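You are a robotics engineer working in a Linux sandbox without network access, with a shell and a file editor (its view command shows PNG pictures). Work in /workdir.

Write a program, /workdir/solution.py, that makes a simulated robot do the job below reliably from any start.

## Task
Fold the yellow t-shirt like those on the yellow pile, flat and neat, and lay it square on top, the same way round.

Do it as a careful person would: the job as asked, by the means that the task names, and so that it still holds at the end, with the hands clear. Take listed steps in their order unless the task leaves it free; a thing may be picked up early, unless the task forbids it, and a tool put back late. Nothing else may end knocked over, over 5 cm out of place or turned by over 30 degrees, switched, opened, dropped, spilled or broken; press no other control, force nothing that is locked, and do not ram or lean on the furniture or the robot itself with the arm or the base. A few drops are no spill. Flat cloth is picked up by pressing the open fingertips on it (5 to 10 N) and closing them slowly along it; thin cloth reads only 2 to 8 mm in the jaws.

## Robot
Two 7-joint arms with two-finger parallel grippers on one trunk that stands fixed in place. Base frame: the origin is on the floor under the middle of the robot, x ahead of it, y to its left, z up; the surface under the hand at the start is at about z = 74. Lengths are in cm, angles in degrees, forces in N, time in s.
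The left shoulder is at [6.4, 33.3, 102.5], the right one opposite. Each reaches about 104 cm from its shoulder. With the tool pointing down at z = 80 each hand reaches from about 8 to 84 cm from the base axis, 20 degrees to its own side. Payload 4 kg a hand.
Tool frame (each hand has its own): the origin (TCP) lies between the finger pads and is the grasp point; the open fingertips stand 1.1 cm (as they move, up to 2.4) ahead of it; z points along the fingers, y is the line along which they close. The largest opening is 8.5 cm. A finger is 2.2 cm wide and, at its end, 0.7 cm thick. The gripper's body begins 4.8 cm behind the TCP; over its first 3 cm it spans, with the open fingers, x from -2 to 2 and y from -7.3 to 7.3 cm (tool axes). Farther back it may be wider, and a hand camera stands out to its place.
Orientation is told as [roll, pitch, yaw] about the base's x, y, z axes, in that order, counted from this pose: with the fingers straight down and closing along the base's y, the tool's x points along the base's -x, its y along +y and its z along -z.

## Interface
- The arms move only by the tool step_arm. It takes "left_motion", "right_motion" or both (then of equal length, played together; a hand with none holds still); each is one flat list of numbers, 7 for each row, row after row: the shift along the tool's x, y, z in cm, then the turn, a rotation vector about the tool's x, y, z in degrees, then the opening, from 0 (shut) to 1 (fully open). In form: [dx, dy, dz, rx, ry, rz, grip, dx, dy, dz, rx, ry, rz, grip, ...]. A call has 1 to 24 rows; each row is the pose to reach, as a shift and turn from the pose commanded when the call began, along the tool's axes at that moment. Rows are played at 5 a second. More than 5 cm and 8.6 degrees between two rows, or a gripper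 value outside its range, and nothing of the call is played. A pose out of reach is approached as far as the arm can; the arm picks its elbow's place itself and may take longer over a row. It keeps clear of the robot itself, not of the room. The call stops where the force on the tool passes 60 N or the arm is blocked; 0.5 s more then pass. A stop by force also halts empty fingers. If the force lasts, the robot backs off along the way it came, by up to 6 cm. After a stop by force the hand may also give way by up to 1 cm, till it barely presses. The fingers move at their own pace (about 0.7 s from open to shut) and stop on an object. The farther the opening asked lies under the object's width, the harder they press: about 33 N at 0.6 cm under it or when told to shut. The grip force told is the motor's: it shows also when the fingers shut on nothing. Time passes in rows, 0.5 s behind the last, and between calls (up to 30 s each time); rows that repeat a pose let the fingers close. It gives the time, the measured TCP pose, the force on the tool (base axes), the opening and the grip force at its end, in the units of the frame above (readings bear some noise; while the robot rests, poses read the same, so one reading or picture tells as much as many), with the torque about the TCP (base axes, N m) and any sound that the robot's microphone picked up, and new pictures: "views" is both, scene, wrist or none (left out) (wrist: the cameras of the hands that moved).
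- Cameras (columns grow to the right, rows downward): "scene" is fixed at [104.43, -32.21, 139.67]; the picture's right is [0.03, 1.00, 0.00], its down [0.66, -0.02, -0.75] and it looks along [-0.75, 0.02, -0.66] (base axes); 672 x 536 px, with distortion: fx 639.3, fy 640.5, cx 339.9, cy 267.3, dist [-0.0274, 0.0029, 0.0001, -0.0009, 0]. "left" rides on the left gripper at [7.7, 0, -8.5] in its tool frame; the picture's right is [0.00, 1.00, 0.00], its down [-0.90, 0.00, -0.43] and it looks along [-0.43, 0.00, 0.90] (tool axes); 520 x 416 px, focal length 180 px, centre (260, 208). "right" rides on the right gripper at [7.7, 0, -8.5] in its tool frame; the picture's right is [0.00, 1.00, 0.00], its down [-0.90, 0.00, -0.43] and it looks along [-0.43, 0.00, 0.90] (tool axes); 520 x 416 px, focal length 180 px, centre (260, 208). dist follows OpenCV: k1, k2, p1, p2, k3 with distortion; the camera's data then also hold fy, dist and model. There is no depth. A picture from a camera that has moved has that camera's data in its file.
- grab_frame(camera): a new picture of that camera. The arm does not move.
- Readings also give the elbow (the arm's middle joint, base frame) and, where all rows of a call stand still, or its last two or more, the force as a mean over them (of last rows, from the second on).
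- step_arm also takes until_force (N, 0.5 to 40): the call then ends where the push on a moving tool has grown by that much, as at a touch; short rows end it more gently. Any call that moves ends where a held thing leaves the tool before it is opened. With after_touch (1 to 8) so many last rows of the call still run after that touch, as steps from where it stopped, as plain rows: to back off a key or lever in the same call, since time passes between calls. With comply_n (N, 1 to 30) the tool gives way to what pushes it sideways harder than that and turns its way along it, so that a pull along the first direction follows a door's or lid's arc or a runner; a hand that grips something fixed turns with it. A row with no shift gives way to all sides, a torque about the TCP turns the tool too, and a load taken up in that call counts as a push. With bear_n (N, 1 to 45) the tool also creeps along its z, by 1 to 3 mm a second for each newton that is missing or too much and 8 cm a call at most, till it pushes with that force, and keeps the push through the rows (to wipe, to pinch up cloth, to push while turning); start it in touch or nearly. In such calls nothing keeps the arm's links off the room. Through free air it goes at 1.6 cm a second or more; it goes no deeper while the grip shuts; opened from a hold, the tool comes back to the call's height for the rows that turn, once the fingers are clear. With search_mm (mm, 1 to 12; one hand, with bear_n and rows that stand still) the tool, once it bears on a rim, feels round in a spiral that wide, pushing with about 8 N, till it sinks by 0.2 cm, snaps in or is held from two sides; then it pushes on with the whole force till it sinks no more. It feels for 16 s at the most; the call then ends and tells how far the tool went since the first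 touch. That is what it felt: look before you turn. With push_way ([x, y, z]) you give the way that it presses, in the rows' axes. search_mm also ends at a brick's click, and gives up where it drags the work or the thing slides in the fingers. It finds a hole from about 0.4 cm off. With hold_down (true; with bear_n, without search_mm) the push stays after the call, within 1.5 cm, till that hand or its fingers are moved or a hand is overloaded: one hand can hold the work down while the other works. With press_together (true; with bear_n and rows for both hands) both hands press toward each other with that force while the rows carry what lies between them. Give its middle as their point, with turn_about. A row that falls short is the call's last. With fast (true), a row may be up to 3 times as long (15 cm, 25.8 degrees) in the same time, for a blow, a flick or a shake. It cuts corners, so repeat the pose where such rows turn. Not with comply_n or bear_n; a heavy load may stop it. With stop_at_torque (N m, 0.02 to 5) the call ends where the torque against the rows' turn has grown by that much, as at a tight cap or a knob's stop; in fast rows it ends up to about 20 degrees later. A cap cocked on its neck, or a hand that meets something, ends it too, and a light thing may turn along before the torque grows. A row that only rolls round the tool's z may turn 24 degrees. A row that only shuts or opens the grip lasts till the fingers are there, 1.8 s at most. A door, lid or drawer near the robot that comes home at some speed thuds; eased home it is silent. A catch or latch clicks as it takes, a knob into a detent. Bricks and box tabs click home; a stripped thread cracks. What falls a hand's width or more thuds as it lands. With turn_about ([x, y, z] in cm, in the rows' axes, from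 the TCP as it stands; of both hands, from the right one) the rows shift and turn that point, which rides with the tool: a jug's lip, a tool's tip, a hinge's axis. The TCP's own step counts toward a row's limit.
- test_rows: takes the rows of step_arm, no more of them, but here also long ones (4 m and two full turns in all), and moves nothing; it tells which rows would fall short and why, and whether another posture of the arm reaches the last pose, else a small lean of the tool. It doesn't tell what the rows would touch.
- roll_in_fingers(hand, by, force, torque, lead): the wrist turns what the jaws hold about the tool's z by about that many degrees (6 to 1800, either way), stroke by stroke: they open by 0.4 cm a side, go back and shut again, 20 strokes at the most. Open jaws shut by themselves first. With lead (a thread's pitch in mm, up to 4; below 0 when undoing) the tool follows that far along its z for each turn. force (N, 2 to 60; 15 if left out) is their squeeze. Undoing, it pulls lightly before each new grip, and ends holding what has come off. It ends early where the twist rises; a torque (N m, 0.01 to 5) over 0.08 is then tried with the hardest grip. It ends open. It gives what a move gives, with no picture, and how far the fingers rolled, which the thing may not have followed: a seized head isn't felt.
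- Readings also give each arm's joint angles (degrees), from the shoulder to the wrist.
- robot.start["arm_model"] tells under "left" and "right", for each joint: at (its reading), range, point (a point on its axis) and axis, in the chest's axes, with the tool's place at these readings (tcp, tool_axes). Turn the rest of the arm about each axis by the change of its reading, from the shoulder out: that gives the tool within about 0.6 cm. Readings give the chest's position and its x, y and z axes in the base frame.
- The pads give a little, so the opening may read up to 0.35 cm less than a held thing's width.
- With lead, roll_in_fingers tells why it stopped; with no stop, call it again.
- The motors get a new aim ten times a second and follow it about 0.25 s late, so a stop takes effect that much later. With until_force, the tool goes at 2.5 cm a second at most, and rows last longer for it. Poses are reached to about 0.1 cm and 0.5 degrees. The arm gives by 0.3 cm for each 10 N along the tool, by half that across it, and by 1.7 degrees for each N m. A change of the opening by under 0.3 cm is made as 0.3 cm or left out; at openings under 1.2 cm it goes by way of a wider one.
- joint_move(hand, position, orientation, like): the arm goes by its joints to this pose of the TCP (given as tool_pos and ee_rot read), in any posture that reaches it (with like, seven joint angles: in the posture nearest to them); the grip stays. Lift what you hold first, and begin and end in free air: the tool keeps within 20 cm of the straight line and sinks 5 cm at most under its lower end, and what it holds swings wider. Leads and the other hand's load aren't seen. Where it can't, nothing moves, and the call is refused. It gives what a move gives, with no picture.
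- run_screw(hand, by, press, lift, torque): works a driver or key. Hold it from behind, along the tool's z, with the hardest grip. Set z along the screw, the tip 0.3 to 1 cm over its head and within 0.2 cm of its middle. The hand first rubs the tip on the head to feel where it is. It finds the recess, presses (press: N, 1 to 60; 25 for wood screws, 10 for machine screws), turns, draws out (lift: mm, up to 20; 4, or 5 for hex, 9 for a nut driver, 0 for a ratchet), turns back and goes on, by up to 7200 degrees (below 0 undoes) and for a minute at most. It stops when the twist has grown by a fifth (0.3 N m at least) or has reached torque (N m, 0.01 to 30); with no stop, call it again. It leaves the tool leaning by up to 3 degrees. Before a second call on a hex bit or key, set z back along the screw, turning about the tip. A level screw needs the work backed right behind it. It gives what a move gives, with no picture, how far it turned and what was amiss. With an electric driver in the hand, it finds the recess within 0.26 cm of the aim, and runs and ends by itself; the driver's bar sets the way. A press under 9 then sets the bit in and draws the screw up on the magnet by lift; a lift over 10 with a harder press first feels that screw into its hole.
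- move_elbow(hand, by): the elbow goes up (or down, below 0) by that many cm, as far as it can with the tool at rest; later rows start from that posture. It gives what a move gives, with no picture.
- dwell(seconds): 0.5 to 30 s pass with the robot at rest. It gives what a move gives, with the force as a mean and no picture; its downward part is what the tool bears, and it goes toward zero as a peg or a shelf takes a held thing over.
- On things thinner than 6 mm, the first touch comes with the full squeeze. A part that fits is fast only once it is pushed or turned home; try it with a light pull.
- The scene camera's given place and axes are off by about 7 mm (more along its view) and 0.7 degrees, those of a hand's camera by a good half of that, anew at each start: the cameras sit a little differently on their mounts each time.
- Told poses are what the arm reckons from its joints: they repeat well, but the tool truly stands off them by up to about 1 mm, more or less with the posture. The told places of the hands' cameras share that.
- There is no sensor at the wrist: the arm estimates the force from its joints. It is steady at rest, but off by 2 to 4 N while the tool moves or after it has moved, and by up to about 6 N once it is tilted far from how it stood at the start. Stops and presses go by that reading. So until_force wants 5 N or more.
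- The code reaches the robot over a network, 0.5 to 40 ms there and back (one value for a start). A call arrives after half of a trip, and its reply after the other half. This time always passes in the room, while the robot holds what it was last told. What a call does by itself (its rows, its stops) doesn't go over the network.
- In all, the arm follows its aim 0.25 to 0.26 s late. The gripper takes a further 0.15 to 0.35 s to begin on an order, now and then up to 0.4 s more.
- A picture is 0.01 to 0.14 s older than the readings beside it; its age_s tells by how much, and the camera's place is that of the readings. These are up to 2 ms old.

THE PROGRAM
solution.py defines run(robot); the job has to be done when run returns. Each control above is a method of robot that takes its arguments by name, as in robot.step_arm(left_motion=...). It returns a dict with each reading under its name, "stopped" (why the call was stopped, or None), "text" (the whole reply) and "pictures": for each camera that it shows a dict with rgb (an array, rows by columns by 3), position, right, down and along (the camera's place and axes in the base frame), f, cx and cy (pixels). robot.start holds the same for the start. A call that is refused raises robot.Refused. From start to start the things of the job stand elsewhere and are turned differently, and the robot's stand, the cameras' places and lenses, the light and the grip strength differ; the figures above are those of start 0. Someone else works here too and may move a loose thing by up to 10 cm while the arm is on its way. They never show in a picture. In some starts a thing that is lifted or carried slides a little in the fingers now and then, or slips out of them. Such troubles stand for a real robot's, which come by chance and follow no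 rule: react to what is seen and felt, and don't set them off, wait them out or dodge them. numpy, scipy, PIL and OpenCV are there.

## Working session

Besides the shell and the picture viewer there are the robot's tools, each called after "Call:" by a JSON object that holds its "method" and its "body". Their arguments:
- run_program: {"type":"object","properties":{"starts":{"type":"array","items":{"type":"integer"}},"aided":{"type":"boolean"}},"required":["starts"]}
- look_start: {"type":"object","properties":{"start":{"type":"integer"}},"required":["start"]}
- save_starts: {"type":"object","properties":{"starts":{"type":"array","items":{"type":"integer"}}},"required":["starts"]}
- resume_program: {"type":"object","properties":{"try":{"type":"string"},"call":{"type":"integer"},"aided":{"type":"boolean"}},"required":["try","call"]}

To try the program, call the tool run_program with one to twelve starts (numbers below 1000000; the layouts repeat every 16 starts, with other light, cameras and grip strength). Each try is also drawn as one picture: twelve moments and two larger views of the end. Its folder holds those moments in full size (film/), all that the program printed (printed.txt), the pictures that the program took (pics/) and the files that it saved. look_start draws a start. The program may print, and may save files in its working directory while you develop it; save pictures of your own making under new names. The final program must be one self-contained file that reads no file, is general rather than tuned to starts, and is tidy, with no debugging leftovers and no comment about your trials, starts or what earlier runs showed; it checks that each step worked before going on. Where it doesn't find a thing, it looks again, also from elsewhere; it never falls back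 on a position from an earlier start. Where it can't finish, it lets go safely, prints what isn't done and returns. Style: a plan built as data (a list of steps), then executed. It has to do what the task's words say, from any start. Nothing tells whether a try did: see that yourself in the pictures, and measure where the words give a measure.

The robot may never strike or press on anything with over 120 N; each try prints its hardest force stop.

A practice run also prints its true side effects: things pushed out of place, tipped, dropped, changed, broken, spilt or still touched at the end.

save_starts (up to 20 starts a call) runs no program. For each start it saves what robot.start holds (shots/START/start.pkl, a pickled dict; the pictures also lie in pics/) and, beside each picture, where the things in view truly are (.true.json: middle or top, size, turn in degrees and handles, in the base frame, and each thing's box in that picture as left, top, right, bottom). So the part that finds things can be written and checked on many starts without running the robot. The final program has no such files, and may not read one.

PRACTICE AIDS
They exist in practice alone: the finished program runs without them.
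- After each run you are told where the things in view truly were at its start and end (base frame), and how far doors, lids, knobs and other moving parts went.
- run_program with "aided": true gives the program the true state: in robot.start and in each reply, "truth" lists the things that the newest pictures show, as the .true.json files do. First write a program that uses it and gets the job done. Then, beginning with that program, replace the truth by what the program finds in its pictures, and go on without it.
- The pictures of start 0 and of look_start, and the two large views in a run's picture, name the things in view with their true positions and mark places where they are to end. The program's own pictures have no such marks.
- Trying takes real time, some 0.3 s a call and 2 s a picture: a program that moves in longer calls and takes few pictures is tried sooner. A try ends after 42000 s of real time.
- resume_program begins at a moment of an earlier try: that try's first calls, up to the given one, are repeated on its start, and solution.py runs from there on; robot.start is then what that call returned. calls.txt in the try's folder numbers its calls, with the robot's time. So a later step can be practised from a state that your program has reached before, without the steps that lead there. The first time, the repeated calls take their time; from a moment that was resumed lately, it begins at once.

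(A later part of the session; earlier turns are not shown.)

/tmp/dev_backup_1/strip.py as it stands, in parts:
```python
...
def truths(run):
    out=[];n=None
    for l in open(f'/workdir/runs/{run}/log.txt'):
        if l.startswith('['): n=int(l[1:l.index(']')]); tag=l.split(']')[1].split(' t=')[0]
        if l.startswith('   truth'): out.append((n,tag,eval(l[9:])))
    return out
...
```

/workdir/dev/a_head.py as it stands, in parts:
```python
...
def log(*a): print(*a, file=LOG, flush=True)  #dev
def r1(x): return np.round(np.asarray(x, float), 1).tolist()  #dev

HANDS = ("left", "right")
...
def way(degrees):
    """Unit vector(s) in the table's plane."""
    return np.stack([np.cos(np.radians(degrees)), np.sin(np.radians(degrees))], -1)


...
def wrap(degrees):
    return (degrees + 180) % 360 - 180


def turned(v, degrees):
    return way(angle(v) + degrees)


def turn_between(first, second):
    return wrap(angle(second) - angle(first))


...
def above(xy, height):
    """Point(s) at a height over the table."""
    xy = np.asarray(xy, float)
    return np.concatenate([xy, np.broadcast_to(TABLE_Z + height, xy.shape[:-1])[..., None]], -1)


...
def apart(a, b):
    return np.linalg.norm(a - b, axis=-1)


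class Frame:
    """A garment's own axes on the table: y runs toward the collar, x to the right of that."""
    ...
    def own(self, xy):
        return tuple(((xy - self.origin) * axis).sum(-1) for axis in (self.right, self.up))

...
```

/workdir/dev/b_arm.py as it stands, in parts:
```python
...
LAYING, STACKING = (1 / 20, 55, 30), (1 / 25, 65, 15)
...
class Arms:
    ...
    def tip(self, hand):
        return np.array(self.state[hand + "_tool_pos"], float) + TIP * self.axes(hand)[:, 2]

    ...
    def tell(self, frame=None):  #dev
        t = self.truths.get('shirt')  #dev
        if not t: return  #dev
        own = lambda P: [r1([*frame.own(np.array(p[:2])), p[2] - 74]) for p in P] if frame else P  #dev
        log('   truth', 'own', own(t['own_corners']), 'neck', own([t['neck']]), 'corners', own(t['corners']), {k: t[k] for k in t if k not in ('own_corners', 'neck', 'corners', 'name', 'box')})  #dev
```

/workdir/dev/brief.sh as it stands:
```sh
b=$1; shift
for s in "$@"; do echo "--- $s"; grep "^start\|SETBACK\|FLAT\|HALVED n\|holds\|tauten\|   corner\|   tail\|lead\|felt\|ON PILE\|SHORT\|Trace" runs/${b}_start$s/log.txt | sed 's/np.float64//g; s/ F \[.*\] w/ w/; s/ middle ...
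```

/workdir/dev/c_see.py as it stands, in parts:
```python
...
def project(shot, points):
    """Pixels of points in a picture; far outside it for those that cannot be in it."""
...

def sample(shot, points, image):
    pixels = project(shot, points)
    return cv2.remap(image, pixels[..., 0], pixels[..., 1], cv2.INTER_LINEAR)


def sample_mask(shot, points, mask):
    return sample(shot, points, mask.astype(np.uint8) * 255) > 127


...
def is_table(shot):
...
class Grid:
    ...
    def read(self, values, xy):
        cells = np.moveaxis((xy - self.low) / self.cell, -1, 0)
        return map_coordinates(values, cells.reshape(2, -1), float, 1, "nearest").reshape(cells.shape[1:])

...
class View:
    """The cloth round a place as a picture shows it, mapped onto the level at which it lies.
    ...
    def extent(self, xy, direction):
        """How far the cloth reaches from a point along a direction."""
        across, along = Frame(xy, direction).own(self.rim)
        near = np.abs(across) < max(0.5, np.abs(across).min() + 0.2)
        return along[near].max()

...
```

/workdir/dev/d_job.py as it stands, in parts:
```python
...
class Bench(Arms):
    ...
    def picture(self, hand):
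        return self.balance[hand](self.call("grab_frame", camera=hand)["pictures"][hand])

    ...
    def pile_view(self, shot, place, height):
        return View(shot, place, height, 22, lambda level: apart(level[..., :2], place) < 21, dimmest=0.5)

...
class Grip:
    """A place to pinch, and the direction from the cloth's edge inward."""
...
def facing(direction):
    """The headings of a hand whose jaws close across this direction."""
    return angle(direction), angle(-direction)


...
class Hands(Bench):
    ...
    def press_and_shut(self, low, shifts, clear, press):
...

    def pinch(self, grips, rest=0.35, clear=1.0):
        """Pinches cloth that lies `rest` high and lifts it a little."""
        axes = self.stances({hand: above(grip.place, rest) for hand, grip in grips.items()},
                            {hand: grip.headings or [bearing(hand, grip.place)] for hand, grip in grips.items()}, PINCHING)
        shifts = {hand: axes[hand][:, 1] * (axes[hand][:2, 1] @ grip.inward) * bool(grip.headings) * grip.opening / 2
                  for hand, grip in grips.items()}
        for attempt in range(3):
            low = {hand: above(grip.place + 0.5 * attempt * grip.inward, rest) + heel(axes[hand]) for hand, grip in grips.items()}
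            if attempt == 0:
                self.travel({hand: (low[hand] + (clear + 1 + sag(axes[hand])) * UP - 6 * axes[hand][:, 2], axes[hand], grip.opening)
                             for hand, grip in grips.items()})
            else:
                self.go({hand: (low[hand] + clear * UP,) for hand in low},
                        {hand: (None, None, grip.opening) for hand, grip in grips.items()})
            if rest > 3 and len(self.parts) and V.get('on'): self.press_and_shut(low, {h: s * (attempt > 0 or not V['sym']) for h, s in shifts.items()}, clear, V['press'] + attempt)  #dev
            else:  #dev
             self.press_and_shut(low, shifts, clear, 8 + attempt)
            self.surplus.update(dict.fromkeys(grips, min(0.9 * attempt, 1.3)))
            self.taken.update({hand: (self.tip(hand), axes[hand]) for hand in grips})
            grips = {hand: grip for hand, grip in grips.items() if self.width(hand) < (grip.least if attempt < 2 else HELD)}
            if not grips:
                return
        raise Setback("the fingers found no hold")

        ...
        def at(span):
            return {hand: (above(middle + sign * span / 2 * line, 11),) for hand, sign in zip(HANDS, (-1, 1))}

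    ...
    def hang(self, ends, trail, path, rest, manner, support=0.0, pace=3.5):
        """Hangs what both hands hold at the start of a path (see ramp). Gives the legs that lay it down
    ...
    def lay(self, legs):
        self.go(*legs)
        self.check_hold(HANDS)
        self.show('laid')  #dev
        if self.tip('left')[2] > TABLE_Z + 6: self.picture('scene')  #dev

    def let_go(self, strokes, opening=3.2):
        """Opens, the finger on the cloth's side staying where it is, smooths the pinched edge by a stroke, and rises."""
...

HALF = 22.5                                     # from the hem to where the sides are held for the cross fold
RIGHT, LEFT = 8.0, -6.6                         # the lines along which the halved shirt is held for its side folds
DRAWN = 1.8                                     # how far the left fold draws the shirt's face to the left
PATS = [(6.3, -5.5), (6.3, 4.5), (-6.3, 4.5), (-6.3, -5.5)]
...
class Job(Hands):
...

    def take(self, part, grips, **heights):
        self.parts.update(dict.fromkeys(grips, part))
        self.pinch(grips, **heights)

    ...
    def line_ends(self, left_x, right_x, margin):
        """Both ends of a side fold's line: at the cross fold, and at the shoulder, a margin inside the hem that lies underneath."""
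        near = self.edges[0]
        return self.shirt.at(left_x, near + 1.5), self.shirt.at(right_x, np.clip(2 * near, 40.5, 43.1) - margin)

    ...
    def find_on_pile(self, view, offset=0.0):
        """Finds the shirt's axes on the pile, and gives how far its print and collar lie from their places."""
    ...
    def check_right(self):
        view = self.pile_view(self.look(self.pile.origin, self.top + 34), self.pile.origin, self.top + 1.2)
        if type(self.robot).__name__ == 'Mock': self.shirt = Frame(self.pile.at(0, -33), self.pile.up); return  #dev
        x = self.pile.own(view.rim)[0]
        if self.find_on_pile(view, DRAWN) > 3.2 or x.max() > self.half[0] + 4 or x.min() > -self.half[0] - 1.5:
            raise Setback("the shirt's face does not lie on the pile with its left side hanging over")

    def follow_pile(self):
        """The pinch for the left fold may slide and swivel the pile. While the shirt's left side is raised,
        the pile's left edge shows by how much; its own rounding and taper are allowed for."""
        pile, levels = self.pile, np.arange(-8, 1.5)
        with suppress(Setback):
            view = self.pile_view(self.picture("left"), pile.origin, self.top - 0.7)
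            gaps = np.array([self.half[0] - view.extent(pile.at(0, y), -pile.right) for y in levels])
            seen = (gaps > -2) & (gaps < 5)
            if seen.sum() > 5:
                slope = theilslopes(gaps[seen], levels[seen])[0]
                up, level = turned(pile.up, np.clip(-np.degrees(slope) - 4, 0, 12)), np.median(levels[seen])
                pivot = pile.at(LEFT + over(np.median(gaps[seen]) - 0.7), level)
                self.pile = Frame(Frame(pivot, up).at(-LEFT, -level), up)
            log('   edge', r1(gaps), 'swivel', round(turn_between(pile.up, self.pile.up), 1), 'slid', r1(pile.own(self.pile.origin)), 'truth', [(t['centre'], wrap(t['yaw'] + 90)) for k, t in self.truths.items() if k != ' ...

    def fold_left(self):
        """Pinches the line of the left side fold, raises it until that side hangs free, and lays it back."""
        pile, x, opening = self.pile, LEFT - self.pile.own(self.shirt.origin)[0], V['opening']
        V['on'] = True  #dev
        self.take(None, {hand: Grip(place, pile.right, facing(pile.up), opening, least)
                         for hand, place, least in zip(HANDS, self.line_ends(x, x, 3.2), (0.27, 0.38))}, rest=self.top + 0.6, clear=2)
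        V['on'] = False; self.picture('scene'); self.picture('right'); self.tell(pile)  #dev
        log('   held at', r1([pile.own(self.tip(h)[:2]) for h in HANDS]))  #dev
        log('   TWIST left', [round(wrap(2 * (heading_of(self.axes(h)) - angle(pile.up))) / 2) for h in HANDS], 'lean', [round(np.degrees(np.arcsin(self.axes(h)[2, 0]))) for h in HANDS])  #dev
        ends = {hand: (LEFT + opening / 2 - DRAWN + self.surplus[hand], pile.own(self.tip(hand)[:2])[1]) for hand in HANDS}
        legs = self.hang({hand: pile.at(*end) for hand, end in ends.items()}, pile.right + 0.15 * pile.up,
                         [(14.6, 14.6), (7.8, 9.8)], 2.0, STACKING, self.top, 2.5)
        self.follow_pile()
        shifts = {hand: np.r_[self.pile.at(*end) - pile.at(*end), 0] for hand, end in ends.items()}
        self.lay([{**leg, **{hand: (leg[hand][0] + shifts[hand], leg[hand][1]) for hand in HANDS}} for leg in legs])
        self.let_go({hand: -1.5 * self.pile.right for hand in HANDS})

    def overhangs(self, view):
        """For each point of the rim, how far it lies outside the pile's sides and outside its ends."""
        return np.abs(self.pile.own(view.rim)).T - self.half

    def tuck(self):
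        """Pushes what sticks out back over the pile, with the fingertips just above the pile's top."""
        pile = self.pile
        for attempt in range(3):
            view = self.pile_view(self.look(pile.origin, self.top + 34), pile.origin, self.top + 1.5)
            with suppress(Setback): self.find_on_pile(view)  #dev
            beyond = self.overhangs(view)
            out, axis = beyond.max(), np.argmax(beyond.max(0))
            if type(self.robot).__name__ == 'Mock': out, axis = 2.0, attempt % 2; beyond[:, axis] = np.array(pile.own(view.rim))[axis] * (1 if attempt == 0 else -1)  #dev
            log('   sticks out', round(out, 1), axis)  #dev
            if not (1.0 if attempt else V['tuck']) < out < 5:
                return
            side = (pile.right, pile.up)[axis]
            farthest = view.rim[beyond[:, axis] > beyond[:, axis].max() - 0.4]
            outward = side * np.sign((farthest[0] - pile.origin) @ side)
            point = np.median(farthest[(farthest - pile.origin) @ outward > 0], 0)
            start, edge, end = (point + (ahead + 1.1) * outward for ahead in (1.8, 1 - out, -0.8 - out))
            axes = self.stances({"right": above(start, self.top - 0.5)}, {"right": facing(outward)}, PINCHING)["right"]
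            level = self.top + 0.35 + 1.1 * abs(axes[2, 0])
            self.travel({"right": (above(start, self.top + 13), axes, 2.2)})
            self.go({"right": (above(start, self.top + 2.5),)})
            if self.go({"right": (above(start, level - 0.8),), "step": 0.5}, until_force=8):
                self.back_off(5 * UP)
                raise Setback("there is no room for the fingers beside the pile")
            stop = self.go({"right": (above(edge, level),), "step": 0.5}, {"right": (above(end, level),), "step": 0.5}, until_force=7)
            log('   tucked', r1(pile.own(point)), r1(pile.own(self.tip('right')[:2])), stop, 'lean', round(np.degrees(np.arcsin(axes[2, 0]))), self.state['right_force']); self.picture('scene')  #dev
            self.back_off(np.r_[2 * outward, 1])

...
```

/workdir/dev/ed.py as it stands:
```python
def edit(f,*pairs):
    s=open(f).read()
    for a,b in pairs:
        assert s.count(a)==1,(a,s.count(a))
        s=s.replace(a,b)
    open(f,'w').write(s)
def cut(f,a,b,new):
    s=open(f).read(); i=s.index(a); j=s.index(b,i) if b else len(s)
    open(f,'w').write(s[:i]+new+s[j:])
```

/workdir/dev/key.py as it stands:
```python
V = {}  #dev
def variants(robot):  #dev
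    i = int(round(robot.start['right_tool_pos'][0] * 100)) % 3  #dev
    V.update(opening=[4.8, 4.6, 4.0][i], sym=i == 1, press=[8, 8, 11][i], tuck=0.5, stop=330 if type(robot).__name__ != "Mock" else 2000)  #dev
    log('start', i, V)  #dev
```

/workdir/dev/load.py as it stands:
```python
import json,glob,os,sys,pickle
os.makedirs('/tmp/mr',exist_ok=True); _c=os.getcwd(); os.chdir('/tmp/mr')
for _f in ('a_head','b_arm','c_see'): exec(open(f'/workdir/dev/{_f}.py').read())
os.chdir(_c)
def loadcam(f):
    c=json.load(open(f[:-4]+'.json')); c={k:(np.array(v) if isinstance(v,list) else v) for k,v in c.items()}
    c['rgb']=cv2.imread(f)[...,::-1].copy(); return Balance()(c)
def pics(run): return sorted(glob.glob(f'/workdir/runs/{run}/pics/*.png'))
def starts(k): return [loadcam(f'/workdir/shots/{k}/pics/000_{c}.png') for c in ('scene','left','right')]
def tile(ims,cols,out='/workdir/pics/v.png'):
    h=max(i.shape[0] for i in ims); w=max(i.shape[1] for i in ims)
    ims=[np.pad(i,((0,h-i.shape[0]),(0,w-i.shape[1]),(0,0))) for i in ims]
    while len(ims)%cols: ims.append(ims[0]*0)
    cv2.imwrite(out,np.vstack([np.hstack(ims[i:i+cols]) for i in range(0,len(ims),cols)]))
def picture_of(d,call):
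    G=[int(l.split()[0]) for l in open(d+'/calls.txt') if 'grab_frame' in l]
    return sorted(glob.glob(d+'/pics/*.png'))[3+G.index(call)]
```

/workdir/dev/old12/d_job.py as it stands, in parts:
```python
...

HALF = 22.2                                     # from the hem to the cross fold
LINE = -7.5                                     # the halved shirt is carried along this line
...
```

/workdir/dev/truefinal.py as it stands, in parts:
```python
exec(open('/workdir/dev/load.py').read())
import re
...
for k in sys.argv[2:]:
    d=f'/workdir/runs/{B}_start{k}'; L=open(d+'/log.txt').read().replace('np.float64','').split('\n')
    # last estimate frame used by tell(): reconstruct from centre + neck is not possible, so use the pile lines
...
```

View /workdir/pics/v.png

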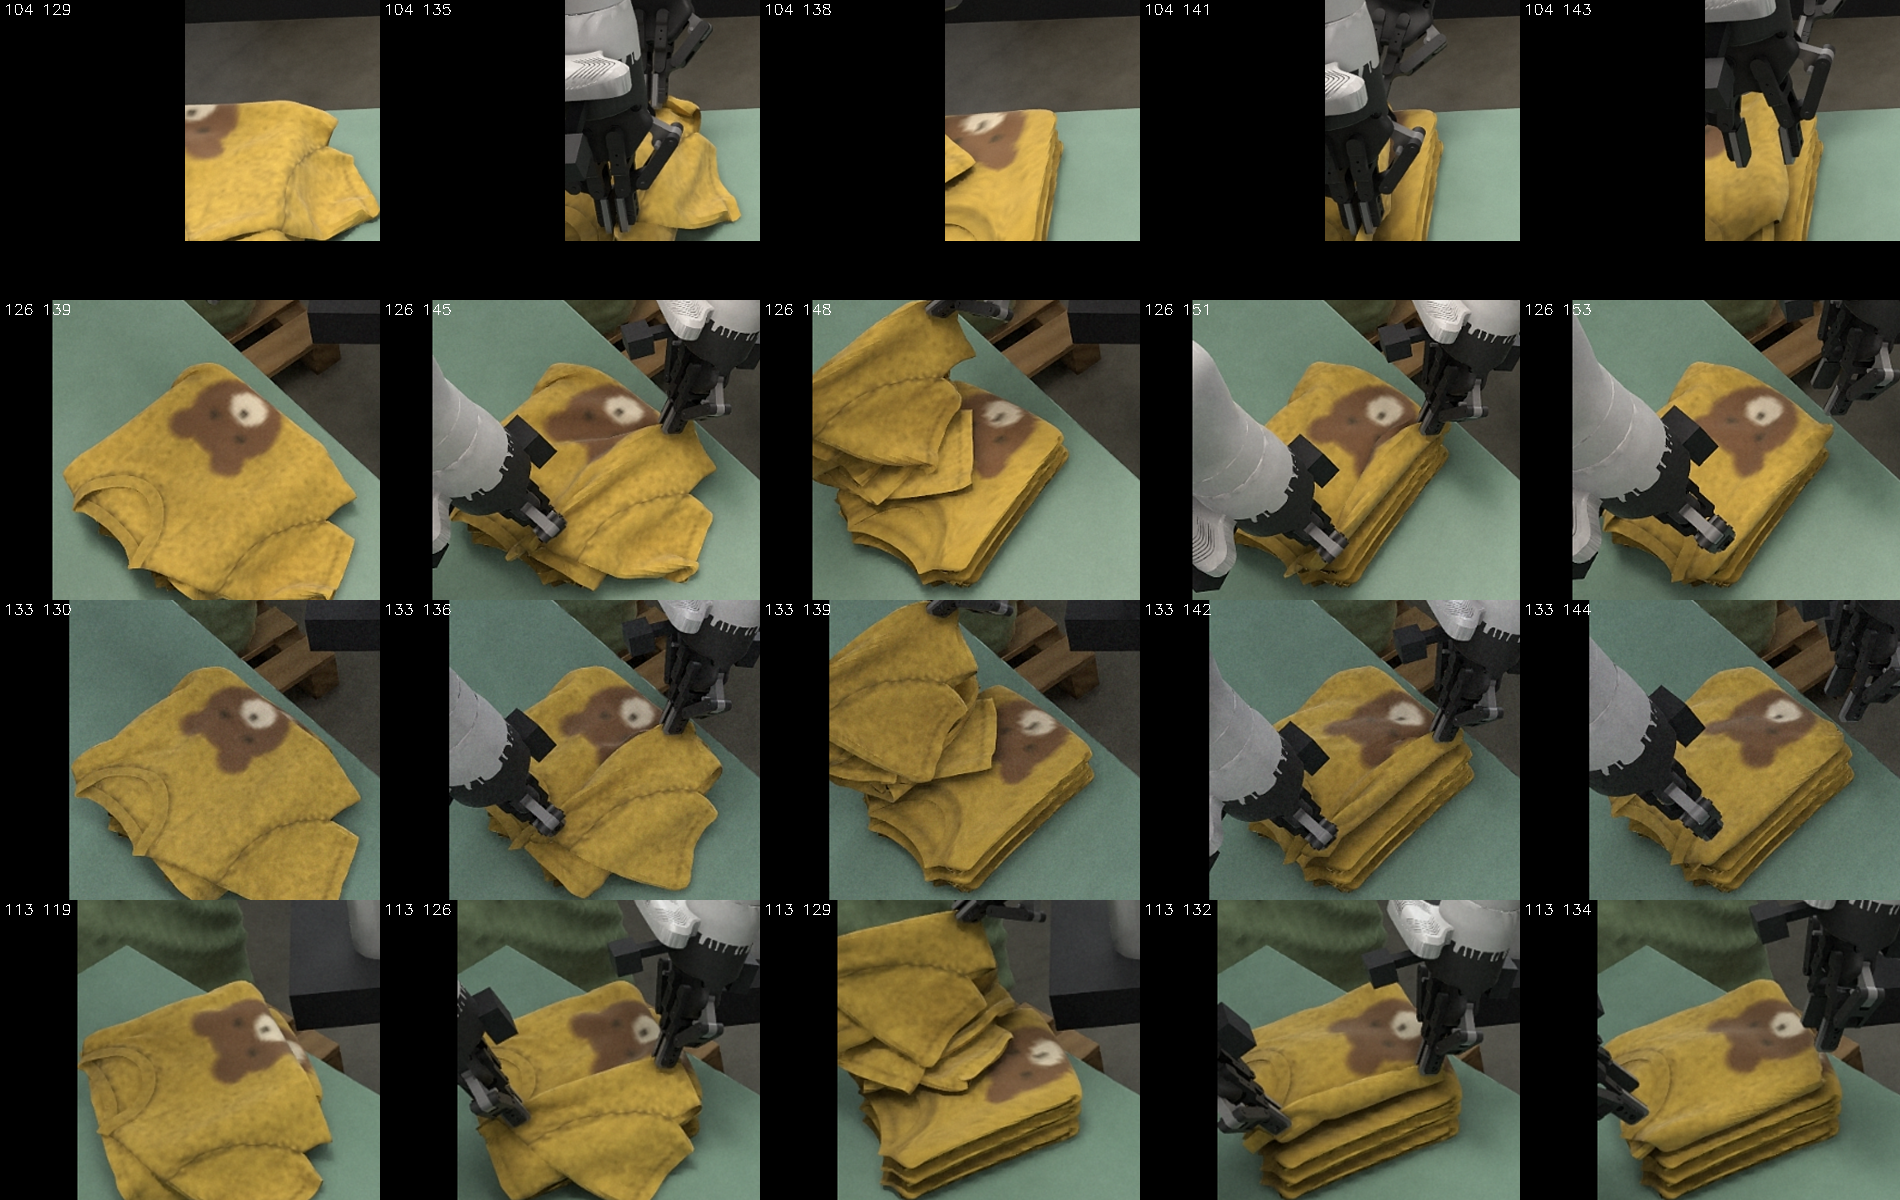

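View /workdir/pics/w.png

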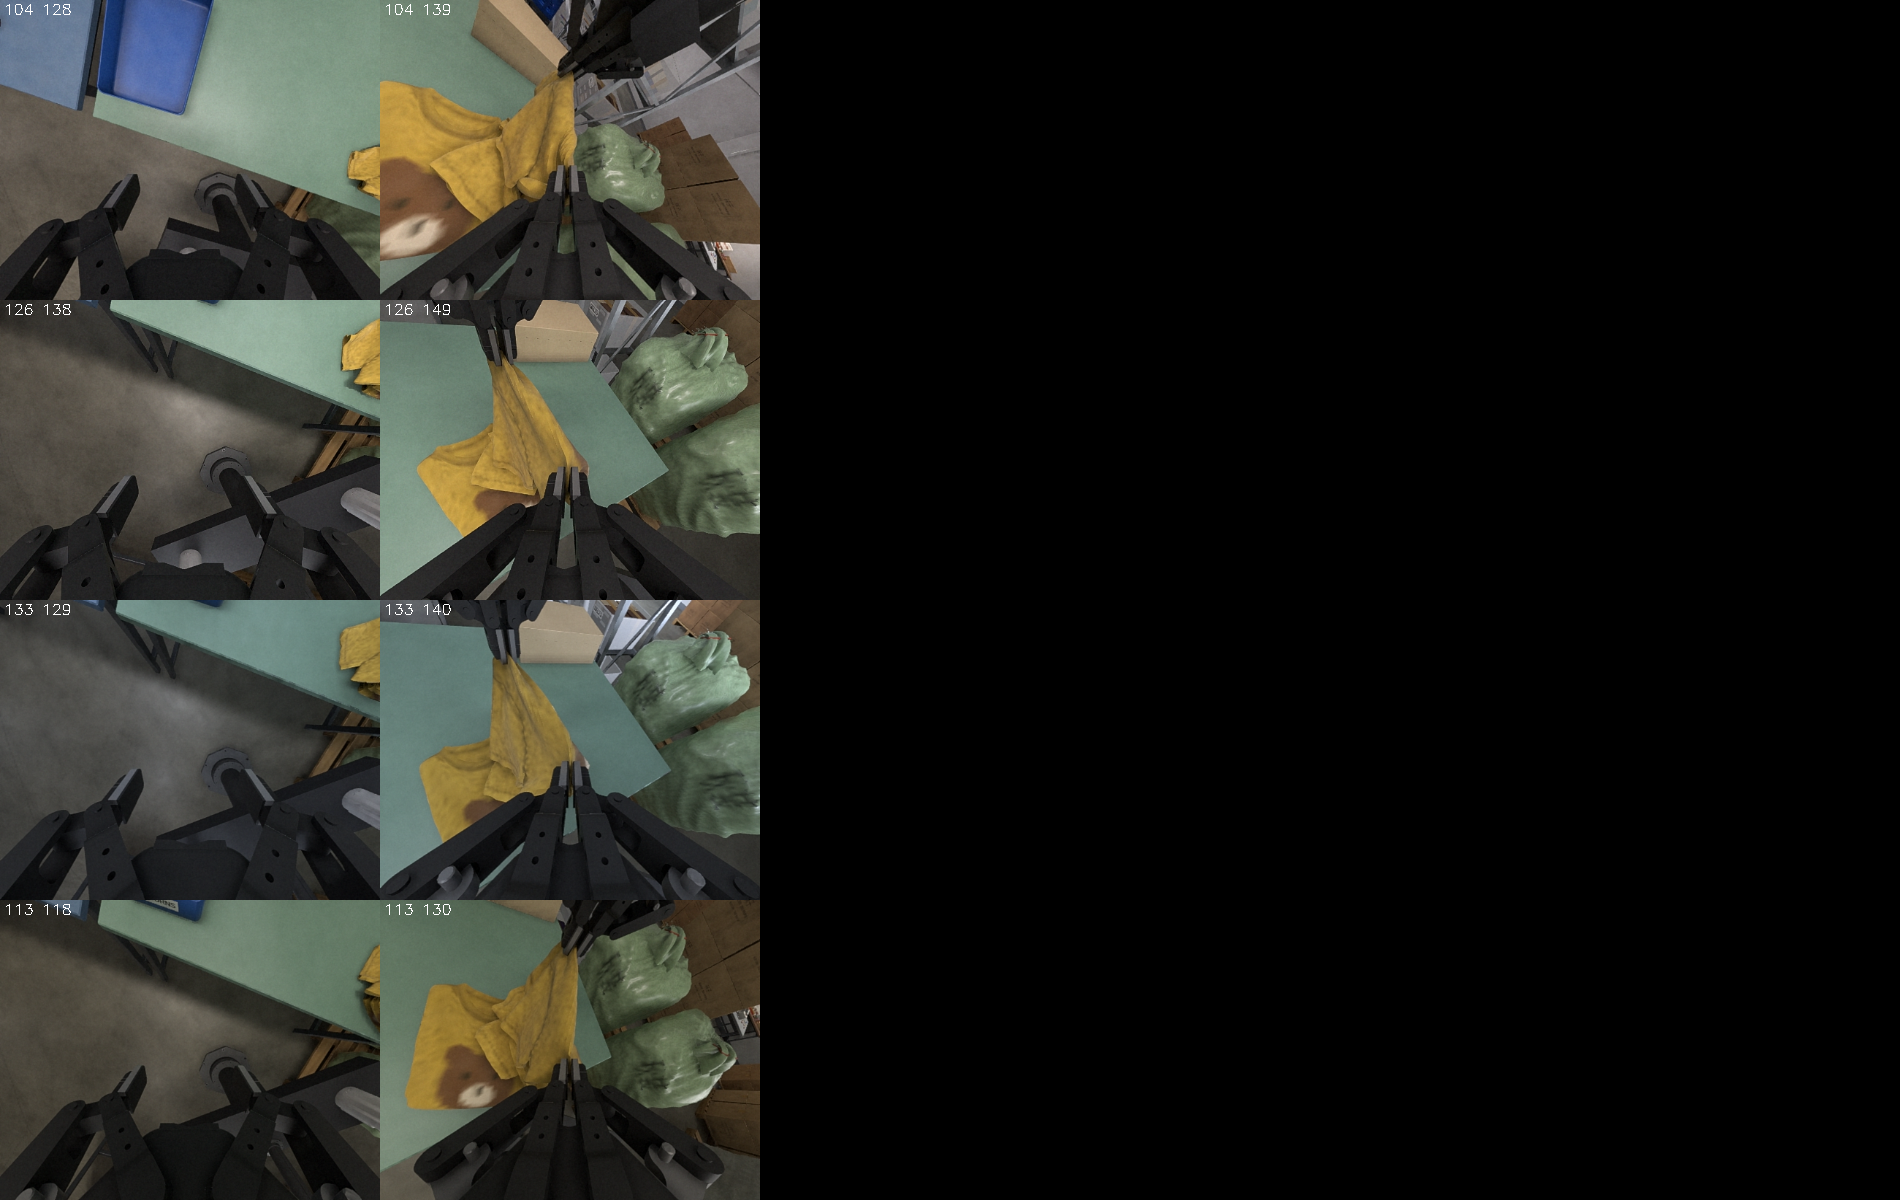

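```bash
cd /workdir && for s in 100 107 111 109 128 105 103 104 113 102 126 133; do echo "--- $s"; awk '/== bring the pile/{p=1} p' runs/021_start$s/log.txt | sed 's/np.float64//g' | grep "^\[.*pile \[\|   edge" | sed 's/.*truth//' | tail -3; done; cat runs/021_start105/printed.txt; grep -n "HALVED\|pinch\|FLAT\|SETBACK" runs/021_start105/log.txt | sed 's/np.float64//g' | cut -c1-190 | head -50
```

```text
--- 100
 [([49.4, -51.7, 79.2], -51.0), ([49.9, -52.7, 77.1], -50.0), ([50.0, -52.8, 75.0], -50.0)]
 [([49.4, -51.8, 79.2], -51.0), ([49.8, -52.7, 77.1], -50.0), ([50.0, -52.8, 75.0], -50.0)]
 [([49.4, -51.8, 79.2], -51.0), ([49.8, -52.7, 77.1], -50.0), ([50.0, -52.8, 75.0], -50.0)]
--- 107
 [([39.0, -51.4, 79.2], -73.0), ([39.3, -52.0, 77.1], -72.0), ([39.8, -52.0, 75.0], -75.0)]
 [([38.9, -51.5, 79.2], -73.0), ([39.2, -52.0, 77.1], -72.0), ([39.8, -52.0, 75.0], -75.0)]
 [([38.9, -51.5, 79.2], -73.0), ([39.2, -52.0, 77.1], -72.0), ([39.8, -52.0, 75.0], -75.0)]
--- 111
 [([39.5, -56.8, 79.2], -79.0), ([39.7, -57.3, 77.1], -77.0), ([40.1, -56.5, 75.0], -79.0)]
 [([39.5, -56.8, 79.2], -79.0), ([39.7, -57.4, 77.1], -77.0), ([40.1, -56.5, 75.0], -79.0)]
 [([39.5, -56.8, 79.2], -79.0), ([39.7, -57.4, 77.1], -77.0), ([40.1, -56.5, 75.0], -79.0)]
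--- 109
 [([49.4, -43.5, 79.2], -41.0), ([50.7, -44.0, 77.1], -40.0), ([50.9, -44.2, 75.0], -41.0)]
 [([49.2, -43.8, 79.2], -41.0), ([50.7, -44.0, 77.1], -40.0), ([50.9, -44.2, 75.0], -41.0)]
 [([49.2, -43.8, 79.2], -41.0), ([50.7, -44.0, 77.1], -40.0), ([50.9, -44.2, 75.0], -41.0)]
--- 128
 [([43.2, -55.8, 79.2], -63.0), ([43.3, -56.9, 77.1], -62.0), ([43.6, -56.0, 75.0], -65.0)]
 [([43.3, -55.9, 79.2], -62.0), ([43.3, -56.9, 77.1], -62.0), ([43.6, -56.0, 75.0], -65.0)]
 [([43.3, -55.9, 79.2], -62.0), ([43.3, -56.9, 77.1], -62.0), ([43.6, -56.0, 75.0], -65.0)]
--- 105
 [([54.9, -65.3, 79.2], -55.0), ([55.1, -66.5, 77.1], -54.0), ([54.9, -66.3, 75.0], -55.0)]
 [([45.4, -53.9, 79.2], -59.0), ([45.5, -55.1, 77.1], -57.0), ([45.7, -55.1, 75.0], -58.0)]
 [([45.4, -54.0, 79.2], -58.0), ([45.5, -55.1, 77.1], -57.0), ([45.7, -55.1, 75.0], -58.0)]
--- 103
 [([45.9, -49.7, 79.2], -60.0), ([46.0, -50.9, 77.1], -59.0), ([46.1, -50.9, 75.0], -60.0)]
 [([45.9, -49.7, 79.2], -61.0), ([46.0, -50.9, 77.1], -59.0), ([46.1, -50.9, 75.0], -60.0)]
 [([45.9, -49.7, 79.2], -61.0), ([46.0, -50.9, 77.1], -59.0), ([46.1, -50.9, 75.0], -60.0)]
--- 104
 [([67.5, -22.0, 79.2], 0.0), ([68.7, -21.9, 77.1], 2.0), ([68.3, -21.9, 75.0], 1.0)]
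 [([67.5, -22.1, 79.2], 1.0), ([68.7, -21.9, 77.1], 2.0), ([68.3, -21.9, 75.0], 1.0)]
 [([67.9, -22.7, 79.2], 6.0), ([68.8, -21.9, 77.1], 2.0), ([68.4, -21.9, 75.0], 1.0)]
--- 113
 [([35.8, -54.0, 79.2], -70.0), ([36.2, -54.7, 77.1], -69.0), ([36.7, -54.9, 75.0], -71.0)]
 [([35.8, -54.0, 79.2], -69.0), ([36.1, -54.7, 77.1], -69.0), ([36.7, -54.9, 75.0], -71.0)]
 [([35.8, -54.0, 79.2], -70.0), ([36.1, -54.7, 77.1], -69.0), ([36.7, -54.9, 75.0], -71.0)]
--- 102
 [([47.7, -45.9, 79.2], -45.0), ([48.7, -46.8, 77.1], -44.0), ([48.6, -47.0, 75.0], -46.0)]
 [([47.7, -46.0, 79.2], -45.0), ([48.6, -46.8, 77.1], -44.0), ([48.6, -47.0, 75.0], -46.0)]
 [([47.7, -46.0, 79.2], -45.0), ([48.6, -46.8, 77.1], -44.0), ([48.6, -47.0, 75.0], -46.0)]
--- 126
 [([46.5, -53.7, 79.2], -40.0), ([47.3, -54.3, 77.1], -39.0), ([46.7, -53.9, 75.0], -39.0)]
 [([45.7, -55.4, 79.2], -29.0), ([46.5, -55.9, 77.1], -28.0), ([45.8, -55.5, 75.0], -29.0)]
 [([45.7, -55.4, 79.2], -29.0), ([46.5, -55.9, 77.1], -28.0), ([45.8, -55.5, 75.0], -29.0)]
--- 133
 [([46.7, -52.1, 79.2], -40.0), ([47.8, -52.9, 77.1], -40.0), ([47.4, -52.7, 75.0], -40.0)]
 [([46.7, -52.2, 79.2], -40.0), ([47.8, -53.0, 77.1], -39.0), ([47.4, -52.7, 75.0], -40.0)]
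 [([46.9, -52.1, 79.2], -42.0), ([47.8, -52.9, 77.1], -40.0), ([47.4, -52.6, 75.0], -40.0)]
Could not check the halved shirt: the halves did not lie neatly on each other.
22:   pinch right at [76.7, -36.0, 74.4] head -2 lean 2 shift 0.0 touch (-0.2, 2.5) F -0.1 4.5 width 0.22 t=44.9
29:   pinch left at [71.7, -21.9, 74.8] head -40 lean 26 shift 0.0 touch (-0.07, -2.1) F -3.6 2.0 width 0.33 t=67.6
42:   pinch right at [51.3, -40.2, 74.4] head -9 lean -0 shift 0.0 touch (-0.09, 2.1) F 1.0 7.6 width 0.22 t=93.5
51:[62] t=114.2 FLAT top 0.89 max 2.3 low 1.19 wrinkles 0.17 area 1232 print 77 at [-0.0, 25.4] collar 0.25 middle [-1.2, 23.1] turn 0 slack 1.00
55:   pinch left at [71.3, -20.3, 74.8] head -50 lean 24 shift 1.4 touch (0.06, -0.4) F -1.0 2.4 width 0.33 t=127.9
56:   pinch right at [92.0, -38.6, 74.9] head -24 lean 28 shift 1.0 touch (-0.14, 0.6) F -1.0 4.4 width 0.15 t=127.9
57:   pinch right at [91.5, -38.7, 74.9] head -24 lean 28 shift 1.0 touch (-0.14, 0.6) F -0.8 5.8 width 0.15 t=135.2
58:   pinch right at [91.0, -38.9, 74.9] head -24 lean 28 shift 1.0 touch (-0.17, -0.1) F -0.2 5.1 width 0.22 t=142.3
68:[88] t=163.1 FLAT top 0.42 max 1.2 low 0.29 wrinkles 0.08 area 1429 print 90 at [0.1, 26.1] collar 0.25 middle [-1.4, 25.2] turn -6 slack 1.15
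72:   HALVED at [-2.5, 20.8] up 30
73:   pinch left at [64.2, -25.2, 74.7] head -39 lean 20 shift 0.5 touch (-0.11, -1.0) F -1.1 3.2 width 0.33 t=183.0
74:   pinch right at [80.4, -49.3, 74.5] head -39 lean 10 shift 0.5 touch (-0.06, 1.1) F 0.1 3.6 width 0.3 t=183.0
86:[103] t=203.0 HALVED near 23.2 far [46.8, 46.7, 46.5, 46.2] sides [16.6, 17.1] crooked 0.04 wrinkles 0.02 print 74 collar -0.75
88:   pinch left at [79.2, -14.0, 75.1] head -73 lean 40 shift 0.9 touch (-0.09, -1.5) F 1.0 2.3 width 0.37 t=216.6
89:   pinch right at [68.7, -48.7, 74.4] head 74 lean 0 shift 0.2 touch (0.21, 2.9) F 0.8 6.8 width 0.48 t=216.6
97:   SETBACK the halves did not lie neatly on each other
104:[120] t=241.8 FLAT top 1.30 max 3.3 low 3.93 wrinkles 0.12 area 1102 print 90 at [1.3, 31.6] collar 1.25 middle [4.9, 24.0] turn 5 slack 1.15
108:   pinch left at [54.7, -44.5, 75.1] head -44 lean 40 shift 1.2 touch (-0.13, -1.1) F -2.4 2.5 width 0.3 t=256.3
109:   pinch right at [78.1, -60.6, 74.7] head -44 lean 20 shift 0.7 touch (-0.12, 0.8) F -1.3 4.7 width 0.18 t=256.3
117:[135] t=274.4 FLAT top 0.31 max 0.5 low 0.38 wrinkles 0.07 area 1425 print 90 at [0.2, 26.1] collar -0.25 middle [-2.0, 23.3] turn 0 slack 1.30
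121:   HALVED at [-2.5, 20.8] up 30
122:   pinch left at [61.1, -27.0, 74.7] head -30 lean 19 shift 0.5 touch (-0.06, -1.6) F -2.5 1.6 width 0.33 t=290.2
123:   pinch right at [79.8, -48.8, 74.4] head -30 lean 8 shift 0.5 touch (-0.07, 0.3) F -0.6 3.2 width 0.3 t=290.2
135:[150] t=311.9 HALVED near 22.5 far [46.4, 46.1, 45.9, 45.1] sides [18.1, 17.0] crooked 0.07 wrinkles 0.01 print 83 collar -0.5
154:[177] t=363.7 HALVED near 22.4 far [46.4, 45.9, 45.8, 45.0] sides [17.9, 17.2] crooked 0.04 wrinkles 0.02 print 84 collar -0.5
156:   pinch left at [63.8, -35.7, 75.3] head -30 lean 40 shift 0.4 touch (-0.19, 0.1) F -0.6 3.3 width 0.3 t=378.9
157:   pinch right at [80.4, -39.7, 74.7] head -14 lean 10 shift 0.1 touch (-0.2, 2.1) F 0.0 6.7 width 0.55 t=378.9
171:   pinch left at [46.9, -42.4, 81.3] head -57 lean 30 shift 0.0 touch (-0.45, -0.9) F -1.9 2.9 width 0.18 t=409.0
172:   pinch right at [54.9, -54.8, 80.9] head -57 lean -12 shift 0.0 touch (-0.32, 3.5) F 1.5 7.5 width 0.55 t=409.0
173:   pinch left at [46.5, -42.7, 81.3] head -57 lean 30 shift 2.3 touch (-0.48, -0.1) F -2.1 2.5 width 0.41 t=418.8
```

```bash
cd /workdir && mkdir -p dev/old21 && cp dev/a_head.py dev/b_arm.py dev/c_see.py dev/key.py dev/d_job.py dev/old21/ && grep -h "HALVED near" runs/018_*/log.txt | awk '{print $5}' | tr '\n' ' '; echo; cat > dev/edgetest.py <<'E'
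exec(open('/workdir/dev/load.py').read())
import re
for d in sorted(glob.glob('/workdir/runs/018_*')+glob.glob('/workdir/runs/021_*')):
    L=open(d+'/log.txt').read().replace('np.float64','').split('\n')
    G=[int(l.split()[0]) for l in open(d+'/calls.txt') if 'grab_frame' in l]
    est=None
    for i,l in enumerate(L):
        m=re.match(r'\[\d+\] t=\S+ pile (\[.*?\]) (\S+) expected .* size (\[.*?\]) misfit \S+ top (\S+) truth (.*)',l)
        if m: est=Frame(np.array(eval(m[1])),way(float(m[2]))); half=np.array(eval(m[3]))/2+[.45,.6]; top=float(m[4]); tr0=max(eval(m[5]),key=lambda q:q[0][2])
        m=re.match(r'\[(\d+)\] hung',l)
        if m: hung=int(m[1])
        if l.startswith('   edge'):
            t=max(eval(l.split('truth')[1]),key=lambda q:q[0][2]); T=Frame(np.array(tr0[0][:2]),way(tr0[1]))
            g=[x for x in G if x>hung and 'left' in picture_of(d,x)[-12:]][0]; shot=loadcam(picture_of(d,g))
            levels=np.arange(-8,1.5)
            v=View(shot,est.origin,top-.7,22,lambda level: apart(level[...,:2],est.origin)<21,.5)
            reach=np.array([v.extent(est.at(0,y),-est.right) for y in levels])
            seen=sample_mask(shot,above(est.at(-reach-1.5,levels),top-.7)[None],is_table(shot))[0]
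            gaps=half[0]-reach
            s=f'{d[-12:]} true {r1(T.own(np.array(t[0][:2])))} {wrap(t[1]-tr0[1]):4.0f} seen {"".join(map(str,seen.astype(int)))} '
            if seen.sum()>3: s+=f'swivel {-np.degrees(theilslopes(gaps[seen],levels[seen])[0]):5.1f} gap {np.median(gaps[seen]):4.1f} '
            print(s,r1(gaps))
            break
E
python3 dev/edgetest.py
```

```text
22.0 21.9 21.7 21.7 22.6 22.7 21.7 21.7 22.2 22.2 20.7 20.6 21.6 21.3 20.2 20.3 22.2 22.2 21.8 21.8 21.1 21.1 21.9 22.0 
018_start108 true [0.0, 0.0]    0 seen 0000000000  [0.2, 0.1, 0.1, -0.0, -0.0, -0.2, -0.2, -0.4, -0.4, -0.4]
018_start110 true [0.2, 0.2]    1 seen 0011111111 swivel   4.1 gap  0.9  [15.2, 14.2, 1.2, 1.1, 1.0, 1.0, 0.8, 0.8, 0.7, 0.8]
018_start112 true [0.5, 0.4]    4 seen 1111111111 swivel   6.6 gap  1.7  [2.3, 2.2, 2.0, 1.9, 1.8, 1.6, 1.5, 1.4, 1.3, 1.2]
018_start114 true [0.2, 0.1]    1 seen 1111111111 swivel   4.9 gap  1.5  [1.8, 1.8, 1.8, 1.7, 1.6, 1.5, 1.4, 1.3, 1.2, 1.2]
018_start116 true [0.1, 0.1]    0 seen 1111111111 swivel   2.8 gap  1.6  [1.7, 1.7, 1.8, 1.7, 1.6, 1.5, 1.4, 1.4, 1.5, 1.4]
018_start117 true [2.1, 1.0]    5 seen 0000000000  [3.8, 3.7, 3.6, 3.5, 3.5, 3.4, 3.3, 3.3, 3.2, 3.1]
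018_start118 true [0.4, 0.0]    1 seen 1111100000 swivel   0.9 gap  0.8  [0.8, 0.9, 0.8, 0.8, 0.8, 0.6, 0.5, 0.4, 0.5, 0.4]
018_start122 true [0.9, 0.3]    2 seen 1111111111 swivel   5.3 gap  2.0  [2.3, 2.3, 2.3, 2.1, 2.0, 2.0, 1.8, 1.6, 1.6, 1.6]
018_start123 true [0.2, 0.0]    0 seen 1111111111 swivel   2.8 gap  1.1  [1.3, 1.3, 1.3, 1.1, 1.2, 1.0, 1.1, 1.0, 0.9, 0.9]
018_start131 true [1.3, 0.2]    4 seen 1111111111 swivel   5.1 gap  2.5  [2.8, 2.7, 2.7, 2.6, 2.5, 2.4, 2.3, 2.1, 2.1, 2.1]
018_start137 true [0.2, 0.1]    1 seen 1111111111 swivel   3.7 gap  0.7  [0.9, 0.9, 0.8, 0.8, 0.7, 0.6, 0.6, 0.5, 0.4, 0.4]
021_start100 true [0.1, 0.1]    0 seen 1111111111 swivel   2.9 gap  1.2  [1.2, 1.2, 1.2, 1.2, 1.2, 1.1, 1.0, 1.0, 0.9, 0.8]
021_start102 true [0.1, 0.1]    0 seen 0000000001  [0.0, 0.0, 0.1, -0.1, -0.2, -0.2, -0.3, -0.5, -0.5, -0.4]
021_start103 true [0.0, 0.0]   -1 seen 1111111111 swivel   4.3 gap  0.3  [0.6, 0.5, 0.4, 0.5, 0.3, 0.3, 0.2, -0.0, -0.1, -0.1]
021_start104 true [0.1, 0.0]    1 seen 0000000000  [9.7, 8.7, 7.3, 6.0, 4.8, 4.1, 3.8, 3.4, 3.1, 2.7]
021_start105 true [0.1, 0.1]    1 seen 1111111111 swivel   3.7 gap  1.8  [2.0, 1.9, 2.0, 1.9, 1.8, 1.7, 1.6, 1.5, 1.6, 1.5]
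021_start107 true [0.1, 0.1]    0 seen 1111111111 swivel   3.7 gap -0.4  [-0.1, -0.1, -0.2, -0.2, -0.3, -0.4, -0.5, -0.6, -0.6, -0.6]
021_start109 true [0.4, 0.0]    0 seen 1111110010 swivel   3.3 gap  0.4  [0.6, 0.5, 0.5, 0.4, 0.4, 0.3, 0.2, 0.1, 0.1, -0.0]
021_start111 true [0.0, 0.0]    0 seen 1111111111 swivel   3.7 gap  0.2  [0.5, 0.5, 0.5, 0.4, 0.3, 0.2, 0.1, 0.0, 0.1, 0.0]
021_start113 true [0.0, 0.0]    1 seen 1111111111 swivel   3.8 gap  1.3  [1.6, 1.5, 1.5, 1.5, 1.3, 1.3, 1.2, 1.1, 1.0, 1.0]
021_start126 true [1.8, 0.5]   11 seen 0011111111 swivel  15.0 gap  1.4  [13.2, 12.2, 2.5, 2.3, 1.8, 1.6, 1.3, 1.2, 0.9, 0.8]
021_start128 true [-0.0, 0.1]    1 seen 1111111111 swivel   5.0 gap  1.0  [1.2, 1.3, 1.2, 1.1, 1.0, 0.9, 0.8, 0.7, 0.6, 0.7]
021_start133 true [0.1, 0.1]    0 seen 0001111111 swivel   4.0 gap  0.3  [15.2, 15.2, 14.8, 0.7, 0.6, 0.5, 0.3, 0.3, 0.3, 0.3]
```

```bash
cd /workdir && python3 - <<'E'
exec(open('dev/ed.py').read())
f='dev/d_job.py'
cut(f,'    def follow_pile(self):','    def overhangs(self, view):','''    def follow_pile(self):
        """The pinch for the left fold may slide the pile, or swivel it about the right hand. While the shirt's left side
        is raised, the pile's left edge shows by how much; its rounding and taper and the camera's error are allowed for."""
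        pile, levels, height = self.pile, np.arange(-8, 1.5), self.top - 0.7
        with suppress(Setback):
            shot = self.picture("left")
            view = self.pile_view(shot, pile.origin, height)
            gaps = np.array([self.half[0] - view.extent(pile.at(0, y), -pile.right) for y in levels])
            seen = (gaps > -2) & (gaps < 5) & in_picture(shot, above(pile.at(gaps - self.half[0] - 1, levels), height))
            if seen.sum() > 5:
                swivel, level = np.clip(-np.degrees(theilslopes(gaps[seen], levels[seen])[0]) - 4, 0, 12), np.median(levels[seen])
                slide, up = max(np.median(gaps[seen]) - 1.5, np.radians(swivel) * (7 - level)), turned(pile.up, swivel)
                self.pile = Frame(Frame(pile.at(LEFT + slide, level), up).at(-LEFT, -level), up)
            log('   edge', r1(gaps), 'swivel', round(turn_between(pile.up, self.pile.up), 1), 'slid', r1(pile.own(self.pile.origin)), 'truth', [(t['centre'], wrap(t['yaw'] + 90)) for k, t in self.truths.items() if k != 'shirt']); self.tell(self.pile)  #dev

    def fold_left(self):
        """Pinches the line of the left side fold, raises it until that side hangs free, and lays it back."""
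        pile, x = self.pile, LEFT - min(self.pile.own(self.shirt.origin)[0], DRAWN)
        self.take(None, {hand: Grip(place, pile.right, facing(pile.up), 2 * DRAWN, least)
                         for hand, place, least in zip(HANDS, self.line_ends(x, x, 3.2), (0.27, 0.38))},
                  rest=self.top + 0.6, clear=2, even=True)
        log('   held at', r1([pile.own(self.tip(h)[:2]) for h in HANDS]))  #dev
        ends = {hand: (LEFT + 0.15 + self.surplus[hand], pile.own(self.tip(hand)[:2])[1]) for hand in HANDS}
        legs = self.hang({hand: pile.at(*end) for hand, end in ends.items()}, pile.right + 0.15 * pile.up,
                         [(14.6, 14.6), (7.8, 9.8)], 2.0, STACKING, self.top, 2.5)
        self.follow_pile()
        shifts = {hand: np.r_[self.pile.at(*end) - pile.at(*end), 0] for hand, end in ends.items()}
        self.lay([{**leg, **{hand: (leg[hand][0] + shifts[hand], leg[hand][1]) for hand in HANDS}} for leg in legs])
        self.let_go({hand: -1.5 * self.pile.right for hand in HANDS})

''')
edit(f,
('DRAWN = 1.8                                     # how far the left fold draws the shirt\'s face to the left','DRAWN = 2.3                                     # how far the pinch for the left fold draws the shirt\'s face to the left'),
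('HALF = 22.5 ','HALF = 22.2 '),
("if not (1.0 if attempt else V['tuck']) < out < 5:","if not 1 < out < 5:"),
("if self.find_on_pile(view, DRAWN) > 3.2 or","if self.find_on_pile(view, DRAWN - 0.4) > 3.2 or"),
('''    def pinch(self, grips, rest=0.35, clear=1.0):
        """Pinches cloth that lies `rest` high and lifts it a little."""''','''    def pinch(self, grips, rest=0.35, clear=1.0, even=False):
        """Pinches cloth that lies `rest` high and lifts it a little. With `even`, both fingers gather at the first try,
        so that they do not drag what the cloth lies on."""'''),
('''            if rest > 3 and len(self.parts) and V.get('on'): self.press_and_shut(low, {h: s * (attempt > 0 or not V['sym']) for h, s in shifts.items()}, clear, V['press'] + attempt)  #dev
            else:  #dev
             self.press_and_shut(low, shifts, clear, 8 + attempt)
''','''            self.press_and_shut(low, dict.fromkeys(low, np.zeros(3)) if even and attempt == 0 else shifts, clear, 8 + attempt)
'''),
('def take(self, part, grips, **heights):','def take(self, part, grips, **manner):'),
('self.pinch(grips, **heights)','self.pinch(grips, **manner)'),
)
edit('dev/c_see.py',('''def sample(shot, points, image):''','''def in_picture(shot, points):
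    pixels = project(shot, points)
    return ((pixels >= 0) & (pixels < shot["rgb"].shape[1::-1])).all(-1)


def sample(shot, points, image):'''))
edit('dev/edgetest.py',("seen=sample_mask(shot,above(est.at(-reach-1.5,levels),top-.7)[None],is_table(shot))[0]","seen=in_picture(shot,above(est.at(-reach-1,levels),top-.7))&(abs(half[0]-reach-1.5)<3.5)"))
E
cat dev/ed.py; python3 dev/edgetest.py | cut -c1-90; grep -n "V\[\|V\.get" dev/d_job.py | grep -v "#dev"
```

```text
def edit(f,*pairs):
    s=open(f).read()
    for a,b in pairs:
        assert s.count(a)==1,(a,s.count(a))
        s=s.replace(a,b)
    open(f,'w').write(s)
def cut(f,a,b,new):
    s=open(f).read(); i=s.index(a); j=s.index(b,i) if b else len(s)
    open(f,'w').write(s[:i]+new+s[j:])
018_start108 true [0.0, 0.0]    0 seen 1111100000 swivel   3.1 gap  0.1  [0.2, 0.1, 0.1, -
018_start110 true [0.2, 0.2]    1 seen 0011111111 swivel   4.1 gap  0.9  [15.2, 14.2, 1.2,
018_start112 true [0.5, 0.4]    4 seen 1111111111 swivel   6.6 gap  1.7  [2.3, 2.2, 2.0, 1
018_start114 true [0.2, 0.1]    1 seen 1111111111 swivel   4.9 gap  1.5  [1.8, 1.8, 1.8, 1
018_start116 true [0.1, 0.1]    0 seen 1111111111 swivel   2.8 gap  1.6  [1.7, 1.7, 1.8, 1
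018_start117 true [2.1, 1.0]    5 seen 0000000000  [3.8, 3.7, 3.6, 3.5, 3.5, 3.4, 3.3, 3.3
018_start118 true [0.4, 0.0]    1 seen 1111110000 swivel   3.1 gap  0.8  [0.8, 0.9, 0.8, 0
018_start122 true [0.9, 0.3]    2 seen 1111111111 swivel   5.3 gap  2.0  [2.3, 2.3, 2.3, 2
018_start123 true [0.2, 0.0]    0 seen 1111111111 swivel   2.8 gap  1.1  [1.3, 1.3, 1.3, 1
018_start131 true [1.3, 0.2]    4 seen 1111111111 swivel   5.1 gap  2.5  [2.8, 2.7, 2.7, 2
018_start137 true [0.2, 0.1]    1 seen 1111111111 swivel   3.7 gap  0.7  [0.9, 0.9, 0.8, 0
021_start100 true [0.1, 0.1]    0 seen 1111111111 swivel   2.9 gap  1.2  [1.2, 1.2, 1.2, 1
021_start102 true [0.1, 0.1]    0 seen 1111111111 swivel   3.7 gap -0.2  [0.0, 0.0, 0.1, -
021_start103 true [0.0, 0.0]   -1 seen 1111111111 swivel   4.3 gap  0.3  [0.6, 0.5, 0.4, 0
021_start104 true [0.1, 0.0]    1 seen 0000000000  [9.7, 8.7, 7.3, 6.0, 4.8, 4.1, 3.8, 3.4
021_start105 true [0.1, 0.1]    1 seen 1111111111 swivel   3.7 gap  1.8  [2.0, 1.9, 2.0, 1
021_start107 true [0.1, 0.1]    0 seen 1111111111 swivel   3.7 gap -0.4  [-0.1, -0.1, -0.2
021_start109 true [0.4, 0.0]    0 seen 1111111111 swivel   3.9 gap  0.3  [0.6, 0.5, 0.5, 0
021_start111 true [0.0, 0.0]    0 seen 1111111111 swivel   3.7 gap  0.2  [0.5, 0.5, 0.5, 0
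021_start113 true [0.0, 0.0]    1 seen 1111111111 swivel   3.8 gap  1.3  [1.6, 1.5, 1.5, 1
021_start126 true [1.8, 0.5]   11 seen 0011111111 swivel  15.0 gap  1.4  [13.2, 12.2, 2.5,
021_start128 true [-0.0, 0.1]    1 seen 1111111111 swivel   5.0 gap  1.0  [1.2, 1.3, 1.2, 
021_start133 true [0.1, 0.1]    0 seen 0001111111 swivel   4.0 gap  0.3  [15.2, 15.2, 14.8
```

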